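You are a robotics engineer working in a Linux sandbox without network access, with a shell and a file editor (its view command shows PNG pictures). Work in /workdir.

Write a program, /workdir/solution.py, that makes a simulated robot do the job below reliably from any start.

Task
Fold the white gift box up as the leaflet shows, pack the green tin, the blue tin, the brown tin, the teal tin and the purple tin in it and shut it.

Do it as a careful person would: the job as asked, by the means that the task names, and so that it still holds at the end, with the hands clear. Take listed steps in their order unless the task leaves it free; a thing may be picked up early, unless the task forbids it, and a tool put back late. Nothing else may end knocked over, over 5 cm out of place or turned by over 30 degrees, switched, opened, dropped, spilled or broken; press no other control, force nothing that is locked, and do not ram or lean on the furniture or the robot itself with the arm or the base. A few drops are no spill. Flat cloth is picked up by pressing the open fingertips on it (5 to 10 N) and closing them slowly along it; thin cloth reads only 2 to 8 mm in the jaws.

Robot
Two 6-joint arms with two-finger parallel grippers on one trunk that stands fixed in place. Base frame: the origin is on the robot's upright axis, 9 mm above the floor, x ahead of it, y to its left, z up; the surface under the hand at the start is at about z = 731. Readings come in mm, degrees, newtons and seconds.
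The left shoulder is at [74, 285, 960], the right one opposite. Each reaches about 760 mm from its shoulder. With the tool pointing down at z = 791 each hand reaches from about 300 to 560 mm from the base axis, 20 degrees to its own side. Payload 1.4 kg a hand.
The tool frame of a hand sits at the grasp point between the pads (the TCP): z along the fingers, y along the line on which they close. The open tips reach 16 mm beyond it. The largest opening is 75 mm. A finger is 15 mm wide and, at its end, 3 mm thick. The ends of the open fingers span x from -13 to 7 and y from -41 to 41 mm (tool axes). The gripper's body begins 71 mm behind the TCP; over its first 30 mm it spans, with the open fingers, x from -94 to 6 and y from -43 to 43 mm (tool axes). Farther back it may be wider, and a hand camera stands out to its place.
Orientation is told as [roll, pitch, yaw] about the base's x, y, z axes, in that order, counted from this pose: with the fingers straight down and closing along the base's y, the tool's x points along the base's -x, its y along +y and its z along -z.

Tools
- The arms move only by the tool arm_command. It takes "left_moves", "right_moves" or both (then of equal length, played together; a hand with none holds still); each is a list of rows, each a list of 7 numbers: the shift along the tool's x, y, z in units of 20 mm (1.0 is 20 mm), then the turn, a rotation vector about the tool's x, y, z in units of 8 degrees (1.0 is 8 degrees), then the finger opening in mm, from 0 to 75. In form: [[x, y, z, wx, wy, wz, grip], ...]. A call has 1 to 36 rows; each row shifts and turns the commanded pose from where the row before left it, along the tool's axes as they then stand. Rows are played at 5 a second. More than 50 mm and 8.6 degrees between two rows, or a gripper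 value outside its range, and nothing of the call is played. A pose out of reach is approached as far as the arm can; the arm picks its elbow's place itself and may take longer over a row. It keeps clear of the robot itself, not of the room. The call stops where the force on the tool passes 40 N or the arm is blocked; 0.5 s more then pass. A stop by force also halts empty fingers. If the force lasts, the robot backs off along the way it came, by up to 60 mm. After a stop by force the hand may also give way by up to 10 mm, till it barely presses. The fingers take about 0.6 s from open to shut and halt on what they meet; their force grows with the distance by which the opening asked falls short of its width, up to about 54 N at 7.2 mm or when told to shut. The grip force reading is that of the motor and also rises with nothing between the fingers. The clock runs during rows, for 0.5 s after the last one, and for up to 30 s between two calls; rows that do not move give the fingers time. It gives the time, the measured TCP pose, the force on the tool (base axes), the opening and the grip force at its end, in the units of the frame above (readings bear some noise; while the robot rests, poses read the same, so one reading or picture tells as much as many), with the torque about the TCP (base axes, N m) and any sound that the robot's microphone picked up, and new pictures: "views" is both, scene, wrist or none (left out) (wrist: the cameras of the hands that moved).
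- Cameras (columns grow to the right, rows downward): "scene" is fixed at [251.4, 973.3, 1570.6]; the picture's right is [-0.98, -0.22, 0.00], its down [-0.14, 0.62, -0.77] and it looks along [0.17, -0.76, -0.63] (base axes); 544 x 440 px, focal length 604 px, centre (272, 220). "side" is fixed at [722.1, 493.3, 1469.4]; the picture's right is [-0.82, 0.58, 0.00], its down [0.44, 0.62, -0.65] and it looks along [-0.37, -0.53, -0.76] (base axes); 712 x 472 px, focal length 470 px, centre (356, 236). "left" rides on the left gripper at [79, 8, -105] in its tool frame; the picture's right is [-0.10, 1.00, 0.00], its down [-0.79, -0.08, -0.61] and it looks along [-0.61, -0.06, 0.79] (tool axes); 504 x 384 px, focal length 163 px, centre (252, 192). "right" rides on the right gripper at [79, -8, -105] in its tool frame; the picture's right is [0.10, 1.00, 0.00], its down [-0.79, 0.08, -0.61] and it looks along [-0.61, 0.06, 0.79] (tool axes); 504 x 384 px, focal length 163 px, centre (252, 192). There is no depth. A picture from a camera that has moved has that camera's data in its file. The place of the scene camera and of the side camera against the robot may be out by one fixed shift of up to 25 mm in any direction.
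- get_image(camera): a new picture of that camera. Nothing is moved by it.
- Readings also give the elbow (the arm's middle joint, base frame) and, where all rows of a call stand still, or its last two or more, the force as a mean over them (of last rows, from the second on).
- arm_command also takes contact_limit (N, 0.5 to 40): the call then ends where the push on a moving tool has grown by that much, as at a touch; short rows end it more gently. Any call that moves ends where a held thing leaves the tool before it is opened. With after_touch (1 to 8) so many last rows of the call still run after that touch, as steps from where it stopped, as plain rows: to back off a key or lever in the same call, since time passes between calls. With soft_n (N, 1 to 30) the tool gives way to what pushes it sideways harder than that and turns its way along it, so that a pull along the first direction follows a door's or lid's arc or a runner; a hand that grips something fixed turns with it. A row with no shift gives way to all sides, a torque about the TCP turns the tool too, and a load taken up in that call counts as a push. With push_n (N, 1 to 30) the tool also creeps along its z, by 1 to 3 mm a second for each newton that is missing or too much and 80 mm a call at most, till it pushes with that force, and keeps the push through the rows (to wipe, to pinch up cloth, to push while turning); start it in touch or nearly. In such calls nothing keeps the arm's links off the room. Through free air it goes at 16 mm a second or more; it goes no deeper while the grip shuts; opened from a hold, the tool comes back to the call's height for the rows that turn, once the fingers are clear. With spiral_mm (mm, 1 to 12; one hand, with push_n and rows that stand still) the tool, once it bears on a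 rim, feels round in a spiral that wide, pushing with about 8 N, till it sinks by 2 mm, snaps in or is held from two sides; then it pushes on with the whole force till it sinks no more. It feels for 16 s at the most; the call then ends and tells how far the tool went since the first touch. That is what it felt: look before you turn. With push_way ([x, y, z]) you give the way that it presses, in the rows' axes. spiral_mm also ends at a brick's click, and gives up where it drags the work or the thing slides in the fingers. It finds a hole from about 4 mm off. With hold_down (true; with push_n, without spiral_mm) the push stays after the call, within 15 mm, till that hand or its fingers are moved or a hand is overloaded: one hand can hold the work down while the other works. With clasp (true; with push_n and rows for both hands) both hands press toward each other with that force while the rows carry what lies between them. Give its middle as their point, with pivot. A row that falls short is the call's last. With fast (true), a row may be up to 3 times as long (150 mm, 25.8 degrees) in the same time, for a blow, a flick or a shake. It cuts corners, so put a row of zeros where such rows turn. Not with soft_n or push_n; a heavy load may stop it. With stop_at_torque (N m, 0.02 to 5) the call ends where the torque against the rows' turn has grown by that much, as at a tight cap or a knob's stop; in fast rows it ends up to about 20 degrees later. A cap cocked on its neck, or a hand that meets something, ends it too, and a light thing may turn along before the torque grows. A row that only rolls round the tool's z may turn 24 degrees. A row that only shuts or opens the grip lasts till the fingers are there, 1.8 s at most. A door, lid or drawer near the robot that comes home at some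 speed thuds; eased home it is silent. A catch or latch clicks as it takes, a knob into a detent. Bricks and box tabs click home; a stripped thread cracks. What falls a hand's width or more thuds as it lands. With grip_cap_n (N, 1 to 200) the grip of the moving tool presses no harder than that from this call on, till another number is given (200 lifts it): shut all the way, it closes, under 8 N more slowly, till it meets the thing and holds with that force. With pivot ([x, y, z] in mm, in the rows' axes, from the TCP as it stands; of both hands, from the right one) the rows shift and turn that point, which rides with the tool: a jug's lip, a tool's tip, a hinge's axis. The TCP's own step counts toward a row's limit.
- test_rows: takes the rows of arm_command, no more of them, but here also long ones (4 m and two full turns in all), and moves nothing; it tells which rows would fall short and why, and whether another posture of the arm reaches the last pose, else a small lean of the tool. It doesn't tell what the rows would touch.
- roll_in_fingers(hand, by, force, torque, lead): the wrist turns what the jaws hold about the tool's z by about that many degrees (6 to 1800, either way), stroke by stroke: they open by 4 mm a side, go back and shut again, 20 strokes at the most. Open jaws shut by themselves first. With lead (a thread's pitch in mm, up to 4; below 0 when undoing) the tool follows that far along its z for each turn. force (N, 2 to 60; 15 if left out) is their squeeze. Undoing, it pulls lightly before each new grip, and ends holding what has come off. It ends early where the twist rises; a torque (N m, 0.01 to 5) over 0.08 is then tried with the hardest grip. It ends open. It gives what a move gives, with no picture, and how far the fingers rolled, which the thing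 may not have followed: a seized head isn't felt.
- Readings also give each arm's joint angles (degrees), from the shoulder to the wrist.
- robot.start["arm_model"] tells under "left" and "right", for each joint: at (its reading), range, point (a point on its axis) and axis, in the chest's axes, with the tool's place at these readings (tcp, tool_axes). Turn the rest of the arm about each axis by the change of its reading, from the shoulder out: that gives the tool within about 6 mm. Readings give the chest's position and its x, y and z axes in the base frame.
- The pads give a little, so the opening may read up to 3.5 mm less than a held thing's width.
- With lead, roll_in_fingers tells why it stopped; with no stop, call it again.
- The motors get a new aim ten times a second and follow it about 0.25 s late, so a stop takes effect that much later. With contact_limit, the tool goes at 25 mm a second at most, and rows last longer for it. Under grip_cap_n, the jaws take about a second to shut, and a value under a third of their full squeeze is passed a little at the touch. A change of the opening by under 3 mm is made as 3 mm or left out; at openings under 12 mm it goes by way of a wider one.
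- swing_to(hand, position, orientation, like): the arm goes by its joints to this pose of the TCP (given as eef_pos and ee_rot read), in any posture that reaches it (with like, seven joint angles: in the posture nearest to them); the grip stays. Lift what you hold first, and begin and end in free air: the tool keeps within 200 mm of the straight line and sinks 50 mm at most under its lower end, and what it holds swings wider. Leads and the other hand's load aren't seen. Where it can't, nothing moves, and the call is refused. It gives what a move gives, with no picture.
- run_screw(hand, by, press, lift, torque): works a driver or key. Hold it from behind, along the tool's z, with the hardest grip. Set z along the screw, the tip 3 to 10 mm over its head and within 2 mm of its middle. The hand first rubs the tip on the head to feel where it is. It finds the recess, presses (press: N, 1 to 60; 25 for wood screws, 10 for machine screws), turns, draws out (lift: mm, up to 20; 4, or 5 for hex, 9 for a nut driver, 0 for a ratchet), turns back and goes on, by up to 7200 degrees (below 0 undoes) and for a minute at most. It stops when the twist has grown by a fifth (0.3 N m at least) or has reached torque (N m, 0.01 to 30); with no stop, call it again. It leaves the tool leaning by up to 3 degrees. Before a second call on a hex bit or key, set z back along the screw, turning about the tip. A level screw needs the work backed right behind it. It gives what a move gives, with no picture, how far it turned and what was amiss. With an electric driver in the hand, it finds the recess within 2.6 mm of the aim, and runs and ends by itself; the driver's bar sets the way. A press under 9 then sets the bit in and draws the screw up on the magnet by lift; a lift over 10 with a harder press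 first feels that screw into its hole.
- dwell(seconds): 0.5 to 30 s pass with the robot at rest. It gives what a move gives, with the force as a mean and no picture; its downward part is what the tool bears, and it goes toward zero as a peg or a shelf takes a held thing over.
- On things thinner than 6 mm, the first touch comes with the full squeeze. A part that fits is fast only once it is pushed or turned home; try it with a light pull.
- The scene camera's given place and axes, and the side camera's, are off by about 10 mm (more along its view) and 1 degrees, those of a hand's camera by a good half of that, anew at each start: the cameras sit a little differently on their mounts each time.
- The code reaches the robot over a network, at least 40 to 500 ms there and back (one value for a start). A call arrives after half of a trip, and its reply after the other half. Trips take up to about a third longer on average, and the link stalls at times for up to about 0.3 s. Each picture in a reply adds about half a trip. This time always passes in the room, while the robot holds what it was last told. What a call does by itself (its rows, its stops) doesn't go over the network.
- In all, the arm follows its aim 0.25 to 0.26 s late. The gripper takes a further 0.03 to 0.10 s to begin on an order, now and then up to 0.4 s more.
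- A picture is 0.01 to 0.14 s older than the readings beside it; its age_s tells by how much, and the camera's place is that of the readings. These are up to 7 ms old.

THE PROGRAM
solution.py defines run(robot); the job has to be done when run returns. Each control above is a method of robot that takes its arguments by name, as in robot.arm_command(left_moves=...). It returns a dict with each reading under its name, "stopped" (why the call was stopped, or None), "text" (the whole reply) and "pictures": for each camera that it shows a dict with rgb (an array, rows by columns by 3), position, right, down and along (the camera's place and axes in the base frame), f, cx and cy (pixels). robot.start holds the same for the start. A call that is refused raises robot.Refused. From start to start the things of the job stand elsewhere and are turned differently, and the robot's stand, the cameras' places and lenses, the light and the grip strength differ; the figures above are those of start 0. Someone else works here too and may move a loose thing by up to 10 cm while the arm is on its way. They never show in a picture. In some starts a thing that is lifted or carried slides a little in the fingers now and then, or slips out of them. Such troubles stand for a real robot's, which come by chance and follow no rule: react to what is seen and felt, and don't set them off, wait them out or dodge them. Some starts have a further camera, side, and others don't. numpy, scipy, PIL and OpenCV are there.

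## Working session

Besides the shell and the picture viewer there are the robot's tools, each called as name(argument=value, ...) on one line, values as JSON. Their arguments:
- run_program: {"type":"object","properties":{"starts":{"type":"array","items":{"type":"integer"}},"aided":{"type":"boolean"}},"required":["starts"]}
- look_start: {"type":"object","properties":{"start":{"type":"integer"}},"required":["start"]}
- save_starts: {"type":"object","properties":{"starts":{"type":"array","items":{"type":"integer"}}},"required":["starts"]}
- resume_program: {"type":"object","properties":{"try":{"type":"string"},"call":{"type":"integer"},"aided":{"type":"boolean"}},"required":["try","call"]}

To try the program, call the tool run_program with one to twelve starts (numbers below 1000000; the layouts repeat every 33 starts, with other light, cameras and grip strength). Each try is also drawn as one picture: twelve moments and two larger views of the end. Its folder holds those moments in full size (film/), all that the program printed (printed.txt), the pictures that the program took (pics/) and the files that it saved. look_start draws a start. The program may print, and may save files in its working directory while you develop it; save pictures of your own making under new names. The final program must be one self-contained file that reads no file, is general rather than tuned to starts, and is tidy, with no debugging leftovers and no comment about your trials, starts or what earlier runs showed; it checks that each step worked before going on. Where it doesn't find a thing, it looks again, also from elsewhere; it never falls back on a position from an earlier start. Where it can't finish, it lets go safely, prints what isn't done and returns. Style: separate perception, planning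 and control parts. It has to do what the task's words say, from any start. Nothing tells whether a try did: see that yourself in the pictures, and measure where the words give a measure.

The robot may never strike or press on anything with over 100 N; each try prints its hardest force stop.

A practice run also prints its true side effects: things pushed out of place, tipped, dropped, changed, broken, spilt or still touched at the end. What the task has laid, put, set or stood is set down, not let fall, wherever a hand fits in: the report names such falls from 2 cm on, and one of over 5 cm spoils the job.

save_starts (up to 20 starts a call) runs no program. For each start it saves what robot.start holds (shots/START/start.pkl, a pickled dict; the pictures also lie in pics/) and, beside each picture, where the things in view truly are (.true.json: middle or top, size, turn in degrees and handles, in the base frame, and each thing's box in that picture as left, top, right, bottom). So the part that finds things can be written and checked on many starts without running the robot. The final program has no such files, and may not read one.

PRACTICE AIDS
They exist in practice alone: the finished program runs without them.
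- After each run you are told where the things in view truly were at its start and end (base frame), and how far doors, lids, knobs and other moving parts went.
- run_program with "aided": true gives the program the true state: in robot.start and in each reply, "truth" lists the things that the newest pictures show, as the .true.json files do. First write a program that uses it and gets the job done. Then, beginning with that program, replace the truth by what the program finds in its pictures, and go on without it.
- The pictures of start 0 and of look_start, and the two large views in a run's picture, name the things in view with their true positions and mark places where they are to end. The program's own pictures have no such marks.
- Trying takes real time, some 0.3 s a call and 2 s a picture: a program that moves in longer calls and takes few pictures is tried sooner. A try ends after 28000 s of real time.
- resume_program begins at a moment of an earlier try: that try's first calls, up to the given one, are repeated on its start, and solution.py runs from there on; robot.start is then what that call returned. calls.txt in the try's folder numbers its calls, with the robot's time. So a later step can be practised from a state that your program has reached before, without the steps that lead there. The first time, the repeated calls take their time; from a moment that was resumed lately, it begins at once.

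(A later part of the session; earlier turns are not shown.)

```bash
cd /workdir; ls runs/003_start0 runs/003_start0/*/; cut -c1-600 runs/003_start0/printed.txt; head -5 runs/003_start0/calls.txt
```

```text
runs/003_start0:
calls.txt
film
film.png
pics
printed.txt
solution.py

runs/003_start0/film/:
00_0s.png
01_5s.png
02_11s.png
03_17s.png
04_23s.png
05_31s.png
06_36s.png
07_44s.png
08_46s.png
09_48s.png
10_49s.png
11_49s.png

runs/003_start0/pics/:
000_left.json
000_left.png
000_right.json
000_right.png
000_scene.json
000_scene.png
000_side.json
000_side.png
037_left.json
037_left.png
037_scene.json
037_scene.png
051_right.json
051_right.png
051_scene.json
051_scene.png
052_right.json
052_right.png
052_scene.json
052_scene.png
053_left.json
053_left.png
053_scene.json
053_scene.png
054_left.json
054_left.png
054_scene.json
054_scene.png
055_left.json
055_left.png
['Refused', '__class__', '__copy__', '__deepcopy__', '__delattr__', '__dict__', '__dir__', '__doc__', '__eq__', '__firstlineno__', '__format__', '__ge__', '__getattr__', '__getattribute__', '__getstate__', '__gt__', '__hash__', '__init__', '__init_subclass__', '__le__', '__lt__', '__module__', '__ne__', '__new__', '__reduce__', '__reduce_ex__', '__repr__', '__setattr__', '__sizeof__', '__static_attributes__', '__str__', '__subclasshook__', '__weakref__', '_answer', '_n', 'start']
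dict_keys(['stopped', 'text', 'time_s', 'left_eef_pos', 'left_ee_rot', 'left_contact_force', 'left_wrist_torque', 'left_finger_gap', 'left_grip_force', 'left_joint angles', 'left_elbow', 'right_eef_pos', 'right_ee_rot', 'right_contact_force', 'right_wrist_torque', 'right_finger_gap', 'right_grip_force', 'right_joint angles', 'right_elbow', 'chest position', 'chest axes', 'truth', 'pictures', 'arm_model'])
start 0.0 [272.7, 22.5, 943.5] [0.0, -0.3, -0.3] [-0.4, 0.1, 0.0] 75.0 None 0.0
zero 0.8 [272.8, 22.6, 943.5] [0.0, -0.3, -0.2] [-0.2, 0.3, 0.5] 75.0 None 0.4
zero 1.6 [272.8, 22.6, 943.5] [0.0, -0.3, -0.2] [0.0, -0.3, -0.4] 75.0 None 0.7
time_s: 1.6
left_eef_pos: [272.8, 22.6, 943.5]
left_ee_rot: [0.0, -0.3, -0.2]
left_contact_force: [0.0, -0.3, -0.4]
left_mean force: [-0.15, 0.47, -0.04]
left_wrist_torque: [-0.03, 0.01, 0.0]
left_finger_gap: 75.0
left_grip_force: 0.1
left_joint angles: [47.4, 23.6, 0.0, 84.2, 71.9, 90.2, 47.1]
left_elbow: [145.0, 208.1, 1202.0]
right_eef_pos: [295.7, -260.5, 967.2]
right_ee_rot: [0.2, 0.2, -0.1]
right_contact_force: [0.0, -0.6, 0.5]
right_mean force: [0.03, -0.24, -0.37]
right_wrist_torque: [0.02, 0.02, 0.03]
right_finger_gap: 75.0
right_grip_force: 0.1
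right_joint angles: [7.9, 2.5, 0.0, 105.0, 72.7, 89.8, 8.0]
right_elbow: [90.9, -296.0, 1224.0]
left joints allow a turn about the tool's z of: [170.0, -70.0]
chest position: [-0.0, -0.2, 960.0]
chest axes: [[1.0, 0.0, 0.0], [0.0, 1.0, 0.0], [0.0, 0.0, 1.0]]
dict_keys(['stopped', 'text', 'time_s', 'left_eef_pos', 'left_ee_rot', 'left_contact_force', 'left_mean force', 'left_wrist_torque', 'left_finger_gap', 'left_grip_force', 'left_joint angles', 'left_elbow', 'right_eef_pos', 'right_ee_rot', 'right_contact_force', 'right_mean force', 'right_wrist_torque', 'right_finger_gap', 'right_grip_force', 'right_joint angles', 'right_elbow', "left joints allow a turn about the tool's z of", 'chest position', 'chest axes', 'truth', 'pictures'])
down40 2.6 [274.5, 20.9, 908.0] [-0.3, -0.6, -0.1] [-2.4, 2.3, -0.2] 75.0 None 1.2
down40 3.6 [272.5, 20.8, 868.4] [-0.3, -0.6, -0.3] [0.5, -0.4, 0.0] 75.0 None 1.6
down40 4.7 [274.3, 21.1, 827.9] [-0.2, -0.5, -0.2] [-2.8, 2.1, 1.1] 75.0 None 2.1
zero 5.5 [274.1, 21.1, 828.0] [-0.2, -0.5, -0.2] [-0.5, -1.2, 0.3] 75.0 None 2.5
zero 6.3 [274.1, 21.1, 828.0] [-0.2, -0.5, -0.2] [-0.1, -0.1, 1.0] 75.0 None 3.0
zero 7.1 [274.1, 21.1, 828.0] [-0.2, -0.5, -0.2] [-0.1, -1.1, 1.5] 75.0 None 3.5
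x+2 8.0 [274.7, 22.7, 826.5] [0.0, -0.3, -0.2] [0.6, -0.7, 0.3] 75.0 None 4.0
x+2 8.8 [275.8, 22.9, 826.1] [0.0, -0.3, -0.2] [-1.6, 2.2, -0.1] 75.0 None 4.5
x+2 9.6 [277.3, 22.7, 825.2] [0.0, -0.3, -0.2] [-1.3, 0.6, -0.6] 75.0 None 5.0
x+2 10.4 [280.2, 22.5, 825.2] [-0.1, -0.4, -0.2] [-1.8, 0.7, 0.0] 75.0 None 5.4
x+2 11.2 [282.7, 21.9, 824.8] [-0.1, -0.5, -0.2] [-1.0, 0.9, 0.3] 75.0 None 5.9
x+2 12.0 [284.8, 22.0, 824.7] [-0.1, -0.5, -0.2] [-1.5, 0.4, 0.2] 75.0 None 6.5
x-2 12.8 [284.6, 21.5, 824.8] [-0.2, -0.5, -0.2] [-0.1, -0.2, 0.0] 75.0 None 6.9
x-2 13.6 [282.2, 22.7, 823.2] [0.1, -0.3, -0.3] [0.7, -0.9, -0.7] 75.0 None 7.4
x-2 14.4 [281.2, 23.1, 822.2] [0.2, -0.2, -0.3] [0.7, -1.5, 0.2] 75.0 None 7.9
x-2 15.2 [277.7, 23.7, 822.0] [0.3, 0.0, -0.3] [4.4, -3.3, -1.4] 75.0 None 8.4
x-2 16.0 [276.0, 24.1, 822.1] [0.3, -0.1, -0.4] [2.2, -1.1, 0.1] 75.0 None 8.8
x-2 16.9 [273.6, 24.5, 822.7] [0.3, -0.1, -0.4] [1.4, -0.2, 0.4] 75.0 None 9.2
z+2 17.7 [273.6, 23.9, 823.8] [0.1, -0.2, -0.4] [0.9, -0.3, -0.3] 75.0 None 9.9
z+2 18.5 [272.1, 24.2, 825.0] [0.3, -0.1, -0.4] [0.4, -0.2, -1.0] 75.0 None 10.3
z+2 19.3 [272.0, 24.5, 825.3] [0.4, 0.0, -0.4] [-0.1, 0.9, -1.1] 75.0 None 10.7
z+2 20.1 [272.3, 23.7, 826.6] [0.4, 0.0, -0.4] [-0.6, -0.2, -0.5] 75.0 None 11.2
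z+2 20.9 [272.7, 24.2, 829.9] [0.3, 0.0, -0.3] [-0.9, 0.2, -0.9] 75.0 None 11.6
z+2 21.7 [272.0, 24.0, 833.1] [0.3, 0.0, -0.3] [0.9, 1.0, -0.5] 75.0 None 12.0
z-2 22.5 [272.1, 23.6, 832.9] [0.3, -0.1, -0.3] [1.7, -1.3, 0.1] 75.0 None 12.4
z-2 23.4 [272.2, 22.6, 832.3] [0.2, -0.2, -0.3] [-1.0, 0.4, 0.4] 75.0 None 13.1
z-2 24.2 [273.8, 21.6, 831.9] [-0.1, -0.4, -0.3] [-1.6, 0.6, 1.0] 75.0 None 13.5
z-2 25.0 [273.8, 21.3, 830.7] [-0.3, -0.6, -0.3] [-0.1, -0.1, 0.7] 75.0 None 14.0
z-2 25.8 [273.1, 21.7, 828.6] [-0.2, -0.5, -0.3] [-1.5, 0.9, 0.4] 75.0 None 14.4
z-2 26.6 [273.2, 21.4, 826.7] [-0.2, -0.5, -0.3] [-0.2, -0.8, 0.6] 75.0 None 14.8
touch 30.7 [273.4, 21.2, 752.6] [0.0, -0.1, -0.3] [-0.6, 0.6, 0.1] 75.0 stopped in row 18 (left hand): the force on the tool changed by as much as was asked; the commanded pose now lies on the row's line, as far along as the tool got 18.1
time_s: 30.7
left_eef_pos: [273.4, 21.2, 752.6]
left_ee_rot: [0.0, -0.1, -0.3]
left_contact_force: [-0.6, 0.6, 0.1]
left_wrist_torque: [-0.02, 0.01, 0.0]
left_finger_gap: 75.0
left_grip_force: 0.0
left_joint angles: [47.3, 40.4, 0.0, 105.2, 34.4, 90.0, 47.0]
left_elbow: [189.1, 160.0, 1160.9]
right_eef_pos: [295.7, -260.6, 967.2]
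right_ee_rot: [0.2, 0.2, -0.1]
right_contact_force: [-0.1, -0.8, 0.1]
right_wrist_torque: [-0.01, 0.0, -0.01]
right_finger_gap: 75.0
right_grip_force: 0.1
right_joint angles: [7.9, 2.5, 0.0, 105.0, 72.7, 89.8, 8.0]
right_elbow: [90.9, -296.0, 1224.0]
left joints allow a turn about the tool's z of: [130.0, -70.0]
chest position: [-0.0, -0.2, 960.0]
chest axes: [[1.0, 0.0, 0.0], [0.0, 1.0, 0.0], [0.0, 0.0, 1.0]]
stopped in row 18 (left hand): the force on the tool changed by as much as was asked; the commanded pose now lies on the row's line, as far along as the tool got
z-2 31.6 [274.3, 21.0, 752.3] [-0.2, -0.3, -0.2] [-0.3, -0.4, 0.7] 75.0 None 18.8
z-2 32.4 [274.5, 21.0, 752.2] [-0.2, -0.3, -0.3] [-0.1, 0.2, 2.3] 74.9 None 19.8
z-2 33.3 [274.5, 21.0, 752.1] [-0.2, -0.3, -0.3] [0.1, -0.5, 3.8] 74.9 None 20.9
z-2 34.1 [274.5, 21.1, 751.9] [-0.2, -0.3, -0.2] [0.7, -0.3, 5.7] 74.9 None 22.1
z-2 34.9 [274.4, 20.9, 751.6] [-0.4, -0.2, -0.3] [0.1, 0.5, 5.0] 74.9 None 23.3
z-2 35.7 [274.2, 20.7, 751.5] [-0.5, -0.1, -0.3] [0.5, 0.8, 6.5] 74.9 None 24.5
z-2 36.5 [273.9, 20.5, 751.4] [-0.5, -0.1, -0.4] [-1.1, 1.8, 7.0] 74.9 None 25.8
z-2 37.3 [273.6, 20.4, 751.3] [-0.6, -0.1, -0.4] [0.2, 1.7, 8.6] 74.9 None 27.3
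zero 38.1 [273.7, 20.4, 751.4] [-0.6, -0.1, -0.4] [0.8, 1.1, 8.7] 74.9 None 28.3
zero 38.9 [273.7, 20.4, 751.4] [-0.6, -0.1, -0.4] [0.9, 1.8, 7.7] 74.9 None 29.2
up100 40.5 [270.2, 21.9, 830.8] [0.0, 0.4, -0.4] [0.9, 0.1, -0.7] 75.0 None 30.5
{'stopped': None, 'text': 'left hand would fall short: row 1, 2, 3 (row 1: joint 4 at its end (1 is at the shoulder); short by 13.0 mm and 0.0 degrees; no clear posture reaches the last pose from here)', 'left hand would fall short': 'row 1, 2, 3 (row 1: joint 4 at its end (1 is at the shoulder); short by 13.0 mm and 0.0 degrees; no clear posture reaches the last pose from here)', 'truth': [{'name': 'white gift box', 'centre': [331.0, 12.0, 733.0], 'size': [183.0, 193.0, 3.0], 'yaw': -9.0, 'tilt': 0, 'foot_top_z': [731.0, 734.0]}, {'name': 'tin', 'centre': [223.0, -230.0, 744.0], 'size': [50.0
right 43.8 [299.3, -158.8, 900.5] [0.0, -0.1, 69.4] [3.1, 2.5, 0.9] 75.0 None 32.9
right 46.1 [299.9, -126.2, 894.6] [28.6, -9.7, 37.0] [-1.3, 0.8, 1.6] 75.0 None 34.5
shut 47.6 [271.7, 22.1, 831.6] [0.2, 0.1, -0.3] [2.3, -1.7, -0.5] 0.0 None 35.7
turn 48.5 [271.6, 22.3, 831.4] [0.2, 0.1, -0.3] [1.1, 0.2, -0.8] 0.0 None 36.5
[{'name': 'white gift box', 'centre': [331.0, 12.0, 733.0], 'size': [183.0, 193.0, 3.0], 'yaw': -9.0, 'tilt': 0, 'foot_top_z': [731.0, 734.0]}, {'name': 'tin', 'centre': [223.0, -230.0, 744.0], 'size': [50.0, 50.0, 26.0], 'yaw': 140.0, 'tilt': 0, 'foot_top_z': [731.0, 757.0]}, {'name': 'white gift box inside', 'top': [331.0, 14.0, 734.0], 'size': [156.0, 156.0], 'yaw': -9.0}, {'name': 'tin', 'centre': [330.0, -234.0, 744.0], 'size': [50.0, 50.0, 26.0], 'yaw': 79.0, 'tilt': 0, 'foot_top_z': [731.0, 757.0]}, {'name': 'tin', 'centre': [407.0, -241.0, 744.0], 'size': [50.0, 50.0, 26.0], 'yaw': -11
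dict_keys(['stopped', 'text', 'taken', 'truth', 'pictures']) taken dict_keys(['position', 'right', 'down', 'along', 'f', 'cx', 'cy', 'age_s', 'rgb'])
1 0.8 s arm_command
2 1.6 s arm_command
3 2.6 s arm_command
4 3.6 s arm_command
5 4.7 s arm_command
```

```bash
cd /workdir; cat > mont.py <<'E'
import sys
from PIL import Image, ImageDraw
# mont.py out cols scale files...
out,cols,sc=sys.argv[1],int(sys.argv[2]),float(sys.argv[3]); fs=sys.argv[4:]
ims=[Image.open(f).convert('RGB') for f in fs]
ims=[i.resize((int(i.width*sc),int(i.height*sc)),Image.LANCZOS) for i in ims]
w=max(i.width for i in ims);h=max(i.height for i in ims)
W=Image.new('RGB',(cols*w,-(-len(ims)//cols)*h))
for k,i in enumerate(ims):
    ImageDraw.Draw(i).text((2,2),fs[k].split('/')[-1],fill=(255,255,0)); W.paste(i,((k%cols)*w,(k//cols)*h))
W.save(out)
E
cd runs/003_start0/pics; python3 ../../../mont.py /workdir/v/m.png 3 1.0 037_left.png 037_scene.png 051_right.png 052_right.png 053_left.png 054_scene.png; python3 -c "
from PIL import Image;print(Image.open('../film.png').size,Image.open('../film/00_0s.png').size)"
```

```text
(1280, 1000) (640, 400)
```

View /workdir/v/m.png

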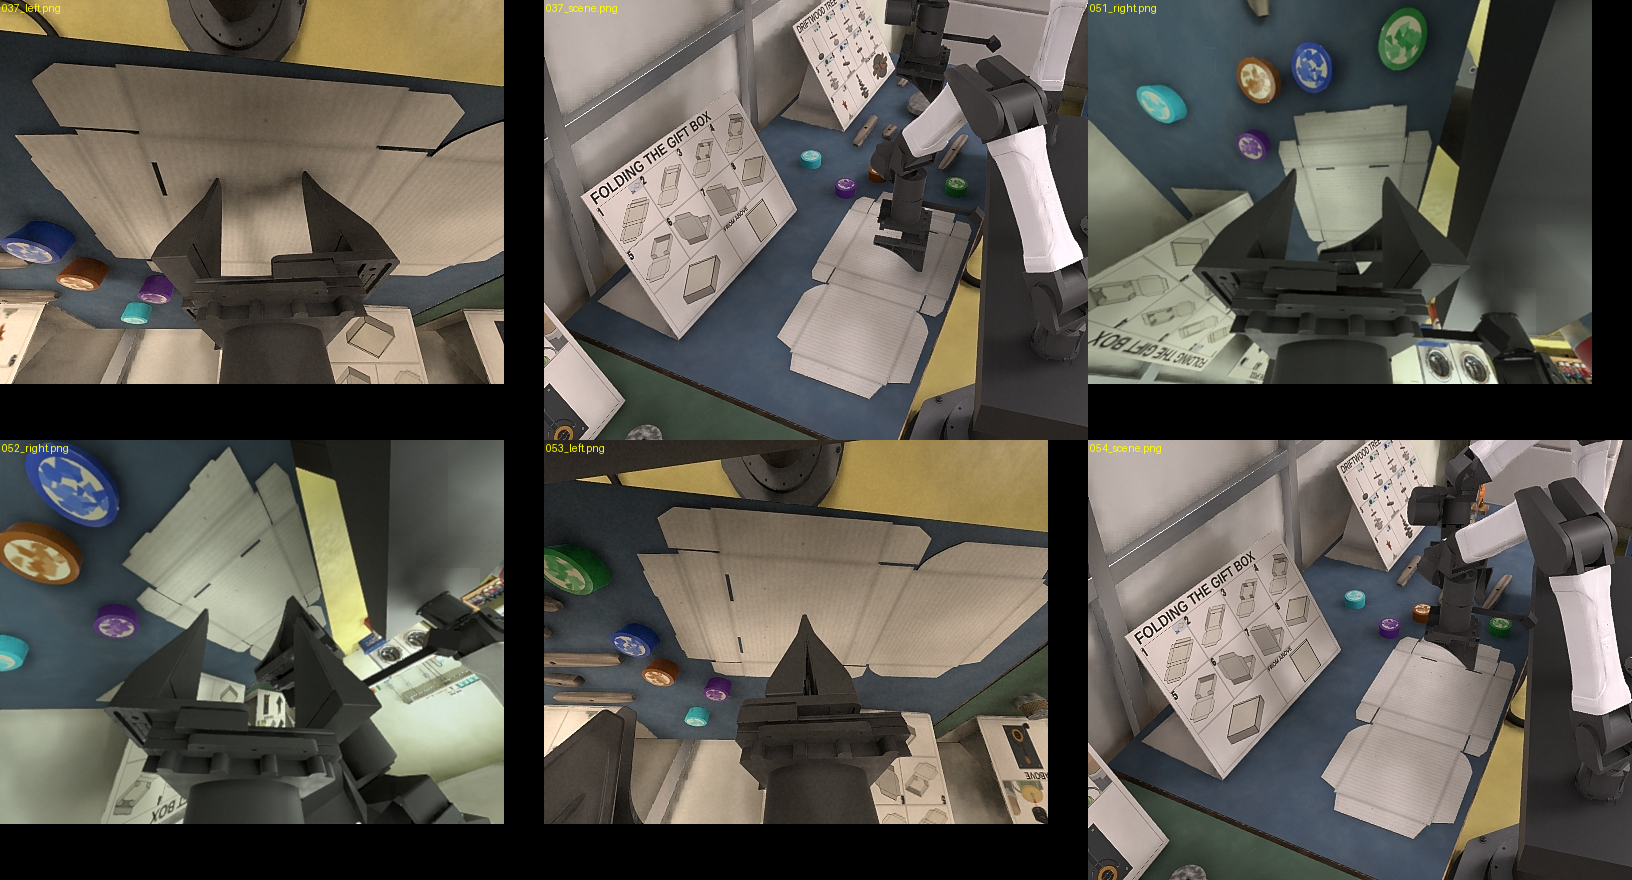

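View /workdir/runs/003_start0/film.png

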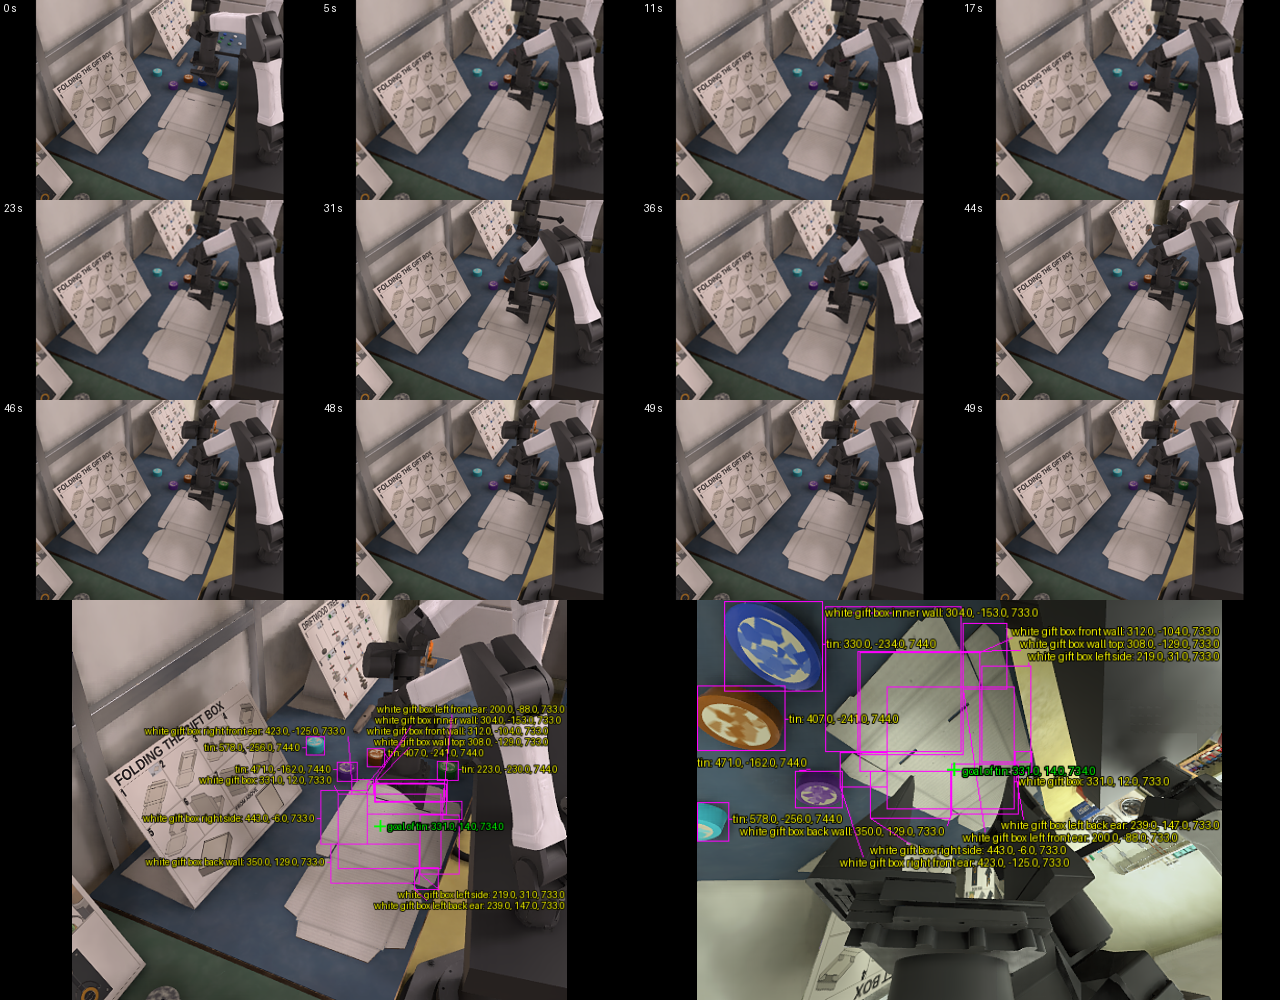

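```bash
cd /workdir; cat > /tmp/e.py <<'E'
import cv2,numpy as np
o=[]
for f in ['037_left','053_left']:
    i=cv2.imread(f'runs/003_start0/pics/{f}.png')[160:384,140:410]
    i=(255*(i/255.)**.55).astype(np.uint8)
    i=cv2.resize(i,None,fx=3,fy=3,interpolation=cv2.INTER_CUBIC)
    o.append(i)
i=cv2.imread('shots/3/pics/000_side.png')[0:224,190:460];i=(255*(i/255.)**.55).astype(np.uint8);o.append(cv2.resize(i,None,fx=3,fy=3,interpolation=cv2.INTER_CUBIC))
i=cv2.imread('shots/11/pics/000_side.png')[20:244,150:420];i=(255*(i/255.)**.55).astype(np.uint8);o.append(cv2.resize(i,None,fx=3,fy=3,interpolation=cv2.INTER_CUBIC))
cv2.imwrite('v/m.png',np.vstack([np.hstack(o[:2]),np.hstack(o[2:])]))
E
python3 /tmp/e.py
```

```text
(no output)
```

View /workdir/v/m.png

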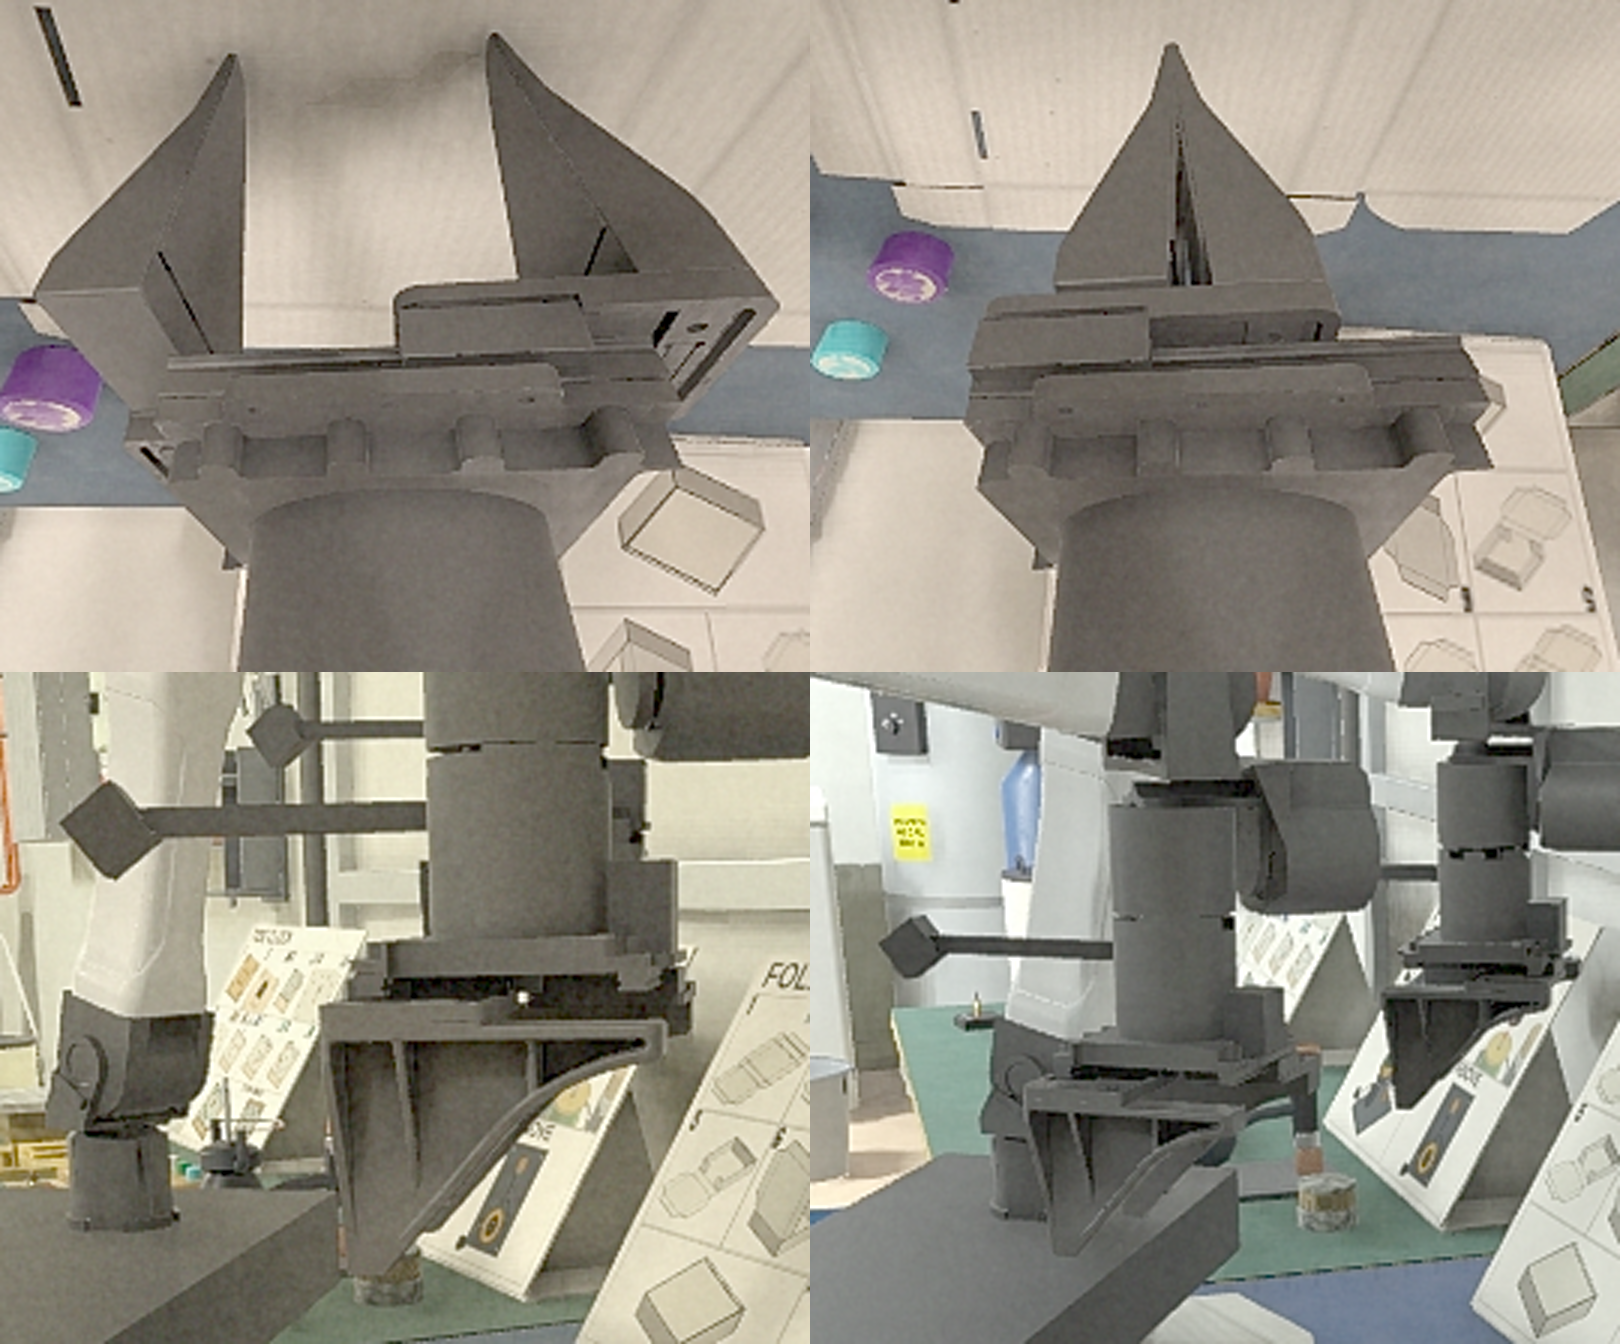

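```bash
cd /workdir; cat > /tmp/f.py <<'E'
import json,glob,pickle,numpy as np,cv2
T=[]
for s in range(32):
    th={}
    for f in glob.glob(f'shots/{s}/pics/*.true.json'):
        for t in json.load(open(f))['things']: th[t['name']]=t
    z=th['white gift box']['foot_top_z'][0]
    d=pickle.load(open(f'shots/{s}/start.pkl','rb'))
    k=4.
    ys,xs=np.meshgrid(np.arange(750,-500,-k),np.arange(950,-100,-k))
    p=d['pictures']['scene']
    P=np.stack([xs,ys,np.full_like(xs,z)],-1)-np.array(p['position'])
    zz=P@np.array(p['along']);u=p['cx']+p['f']*(P@np.array(p['right']))/zz;v=p['cy']+p['f']*(P@np.array(p['down']))/zz
    I=cv2.remap(np.array(p['rgb']),u.astype('f'),v.astype('f'),cv2.INTER_LINEAR)[...,::-1].copy()
    px=lambda x,y:(int((750-y)/k),int((950-x)/k))
    cv2.circle(I,px(0,0),int(70/k),(0,0,255),1)
    for y in(300,-300): cv2.circle(I,px(60,y),3,(0,0,255),-1); cv2.circle(I,px(60,y),int(535/k),(0,255,255),1)
    cv2.putText(I,str(s),(3,15),0,.6,(0,0,255),2)
    T.append(I)
T+= [T[0]*0]*4
cv2.imwrite('v/m.png',np.vstack([np.hstack(T[i*6:i*6+6]) for i in range(6)]))
E
python3 /tmp/f.py
```

```text
(no output)
```

View /workdir/v/m.png

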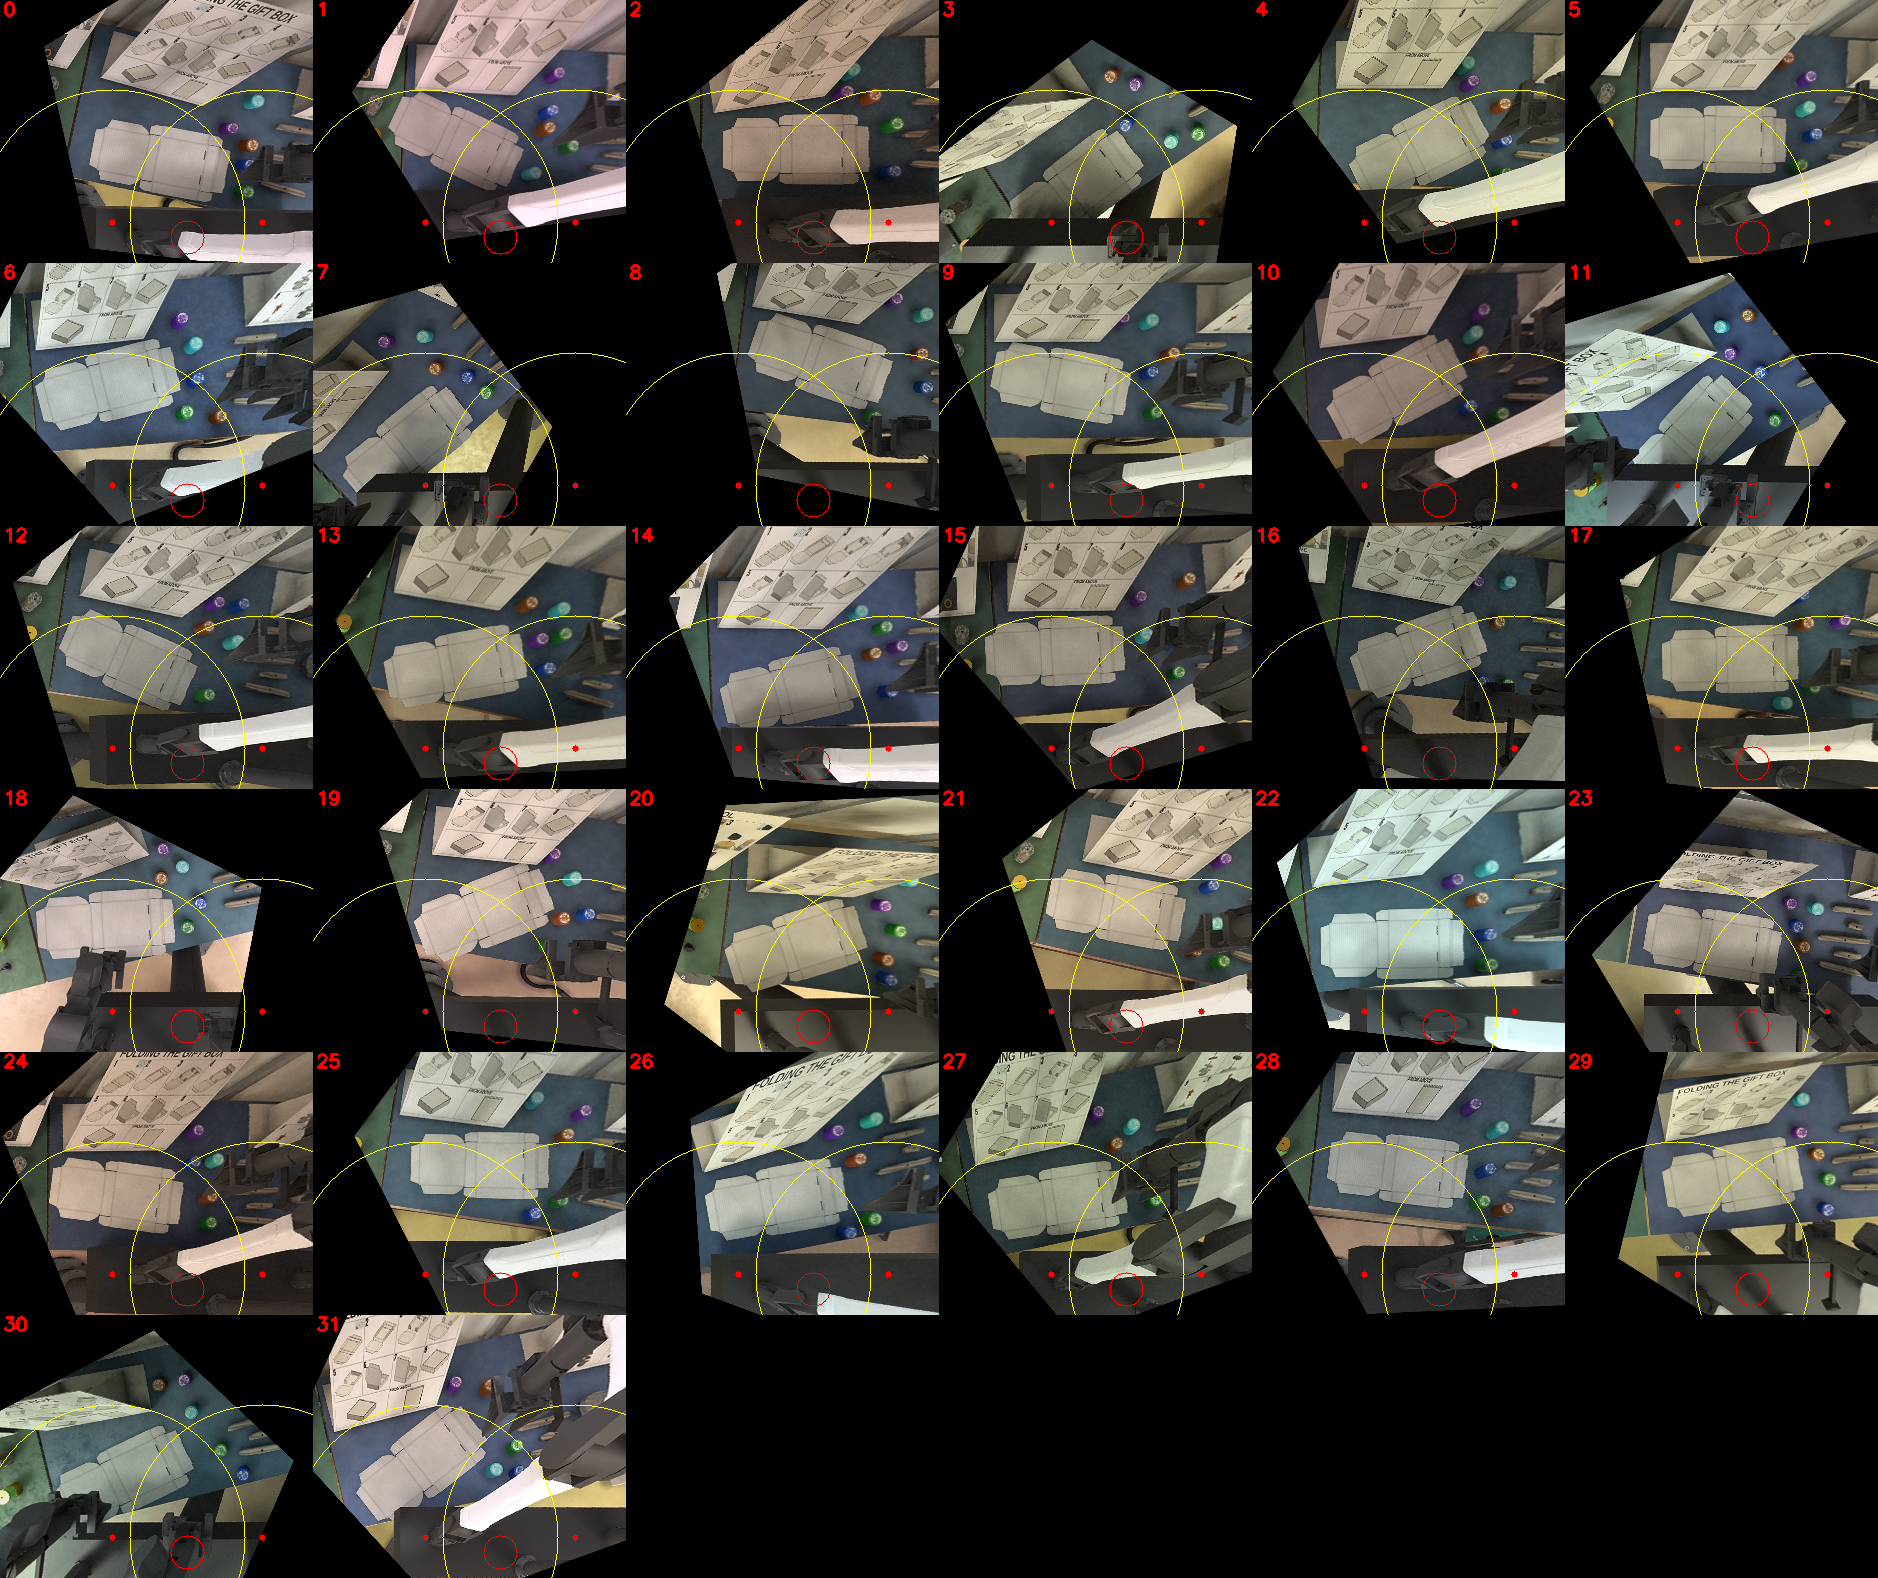

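```bash
mkdir -p /workdir/src /workdir/exp; cd /workdir; cat > src/a_geom.py <<'E'
import cv2
import numpy as np
from scipy.spatial.transform import Rotation

HANDS = ("left", "right")
EX, EY, EZ = np.eye(3)


# ---------------------------------------------------------------------------
# Geometry
# ---------------------------------------------------------------------------

def vec(*values):
    return np.array(values, float)


def unit(v):
    v = np.asarray(v, float)
    return v / np.maximum(np.linalg.norm(v, axis=-1, keepdims=True), 1e-12)


def turn(axis, degrees):
    """Rotation matrix about an axis."""
    return Rotation.from_rotvec(unit(axis) * np.radians(degrees)).as_matrix()


def pose(rotation=None, position=(0, 0, 0)):
    result = np.eye(4)
    if rotation is not None:
        result[:3, :3] = rotation
    result[:3, 3] = position
    return result


def inverse(frame):
    return pose(frame[:3, :3].T, -frame[:3, :3].T @ frame[:3, 3])


def apply(frame, points):
    return np.asarray(points, float) @ frame[:3, :3].T + frame[:3, 3]


def about(point, axis, degrees):
    """Rigid motion that turns about an axis through a point."""
    rotation = turn(axis, degrees)
    return pose(rotation, np.asarray(point, float) - rotation @ point)


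def rotation_between(a, b):
    """Rotation vector (degrees, in a's axes) from pose a to pose b."""
    return np.degrees(Rotation.from_matrix(a[:3, :3].T @ b[:3, :3]).as_rotvec())


def blend(a, b, share):
    rotation = a[:3, :3] @ Rotation.from_rotvec(np.radians(rotation_between(a, b)) * share).as_matrix()
    return pose(rotation, a[:3, 3] + share * (b[:3, 3] - a[:3, 3]))


def heading(degrees):
    return vec(np.cos(np.radians(degrees)), np.sin(np.radians(degrees)), 0)


def azimuth(v):
    return float(np.degrees(np.arctan2(v[1], v[0])))


def wrap(degrees):
    return (degrees + 180) % 360 - 180


def attitude(facing, pitch=0.0, roll=0.0):
    """Tool axes: fingers down and camera looking toward `facing`, then the
    fingers swung forward by `pitch` and to the hand's left by `roll`."""
    return turn(EZ, facing) @ turn(EX, roll) @ turn(EY, -pitch) @ np.diag([-1.0, 1, -1])


def tool_at(point, rotation, spot=(0, 0, 16)):
    """Tool pose that puts a spot of the hand (tool axes) on a point."""
    return pose(rotation, np.asarray(point, float) - rotation @ np.asarray(spot, float))

E
cat > exp/lib0.py <<'E'
import time
np.set_printoptions(suppress=True,precision=1,linewidth=200)
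def measured(r,h):
    return pose(Rotation.from_euler('xyz',r[h+'_ee_rot'],degrees=True).as_matrix()@np.diag([-1.,1,-1]),r[h+'_eef_pos'])
class Dev:
    def __init__(s,robot):
        s.robot=robot; s.r=robot.start; s.t0=time.time()
        s.cmd={h:measured(s.r,h) for h in HANDS}; s.grip={h:s.r[h+'_finger_gap'] for h in HANDS}
        s.n=0; s.truth(); s.B=s.Bt.copy()
    def truth(s):
        s.ang={}
        for t in s.r.get('truth',[]):
            if t['name']=='white gift box':
                s.Bt=pose(turn(EZ,t['yaw']),[*t['centre'][:2],t['foot_top_z'][0]]); s.bt=(t['centre'],t['yaw'],t['tilt'])
            elif 'now' in t: s.ang[''.join(w[0] for w in t['name'].split()[3:])]=t['now']
    def rows(s,h,targets,counts):
        out=[];T=s.cmd[h]
        for (G,g),n in zip(targets,counts):
            A=T
            for i in range(1,n+1):
                N=blend(A,G,i/n)
                out.append([*map(float,T[:3,:3].T@(N[:3,3]-T[:3,3])/20),*map(float,rotation_between(T,N)/8),float(np.clip(g,0,75))]);T=N
        s.cmd[h]=T;s.grip[h]=g
        return out
    def go(s,tag='',left=None,right=None,step=25,ang=7,views='none',**kw):
        tg={}
        for h,w in (('left',left),('right',right)):
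            if w is None: continue
            if not isinstance(w,list): w=[w]
            g=s.grip[h];o=[]
            for x in w:
                if isinstance(x,tuple): x,g=x
                o.append((s.B@x,g))
            tg[h]=o
        m=max(len(o) for o in tg.values())
        for o in tg.values(): o+=[o[-1]]*(m-len(o))
        counts=[1]*m
        for h,o in tg.items():
            T=s.cmd[h]
            for i,(G,g) in enumerate(o):
                counts[i]=max(counts[i],int(np.ceil(max(np.linalg.norm(G[:3,3]-T[:3,3])/step,np.linalg.norm(rotation_between(T,G))/ang))));T=G
        R={h:s.rows(h,o,counts) for h,o in tg.items()}
        N=sum(counts)
        for i in range(0,N,36):
            s.r=s.robot.arm_command(**{h+'_moves':r[i:i+36] for h,r in R.items()},views=views if i+36>=N else 'none',**kw); s.n+=1
            extra=[l for l in s.r['text'].split('\n') if not l.startswith(('left_','right_','time_s','chest','left joints allow','right joints allow'))]
            if extra: print('   !!',extra)
            if s.r['stopped']:
                for h in R: s.cmd[h]=measured(s.r,h)
                break
        s.truth(); s.log(tag,list(R))
        return s.r
    def log(s,tag,hands):
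        Bi=inverse(s.B);o=f'{s.n} {tag} t={s.r["time_s"]}'
        for h in hands:
            o+=f' | {h[0]} cmd{apply(Bi@s.cmd[h],[0,0,16])} at{apply(Bi@measured(s.r,h),[0,0,16])} F{Bi[:3,:3]@s.r[h+"_contact_force"]} g{s.r[h+"_finger_gap"]}'
        print(o,s.bt,{k:v for k,v in s.ang.items() if abs(v)>0.9})
E
cat > exp/e1.py <<'E'
def run(robot):
    d=Dev(robot)
    Rl=attitude(-60,25)
    Rr=attitude(90,0,6)
    sp=(1,-37.5,16)
    d.go('pre',left=(tool_at([-20,70,60],Rl),75),right=(tool_at([146,-130,90],Rr,sp),75),views='both')
    d.go('pre',left=tool_at([-20,70,-20],Rl),right=tool_at([146,-60,30],Rr,sp),views='both',step=12)
    d.go('down',right=tool_at([146,-60,-6],Rr,sp),views='wrist',step=6)
    for x in (138,132,126,122): d.go('in',right=tool_at([x,-60,-4],Rr,sp),step=4)
    d.go('in',right=tool_at([122,-60,-2],Rr,sp),step=4,views='wrist')
    for a in range(10,100,10):
        r=36
        d.go(f'arc{a}',right=tool_at([88+r*np.cos(np.radians(a)),-60,4+r*np.sin(np.radians(a))],Rr,sp),step=4,views='wrist' if a%30==0 else 'none')
    for x in (120,70,120,55,120):
        d.go(f'x{x}',right=tool_at([x,-60,28],Rr,sp),step=6,views='both')
E
cat src/a_geom.py exp/lib0.py exp/e1.py > solution.py
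```

```text
(no output)
```

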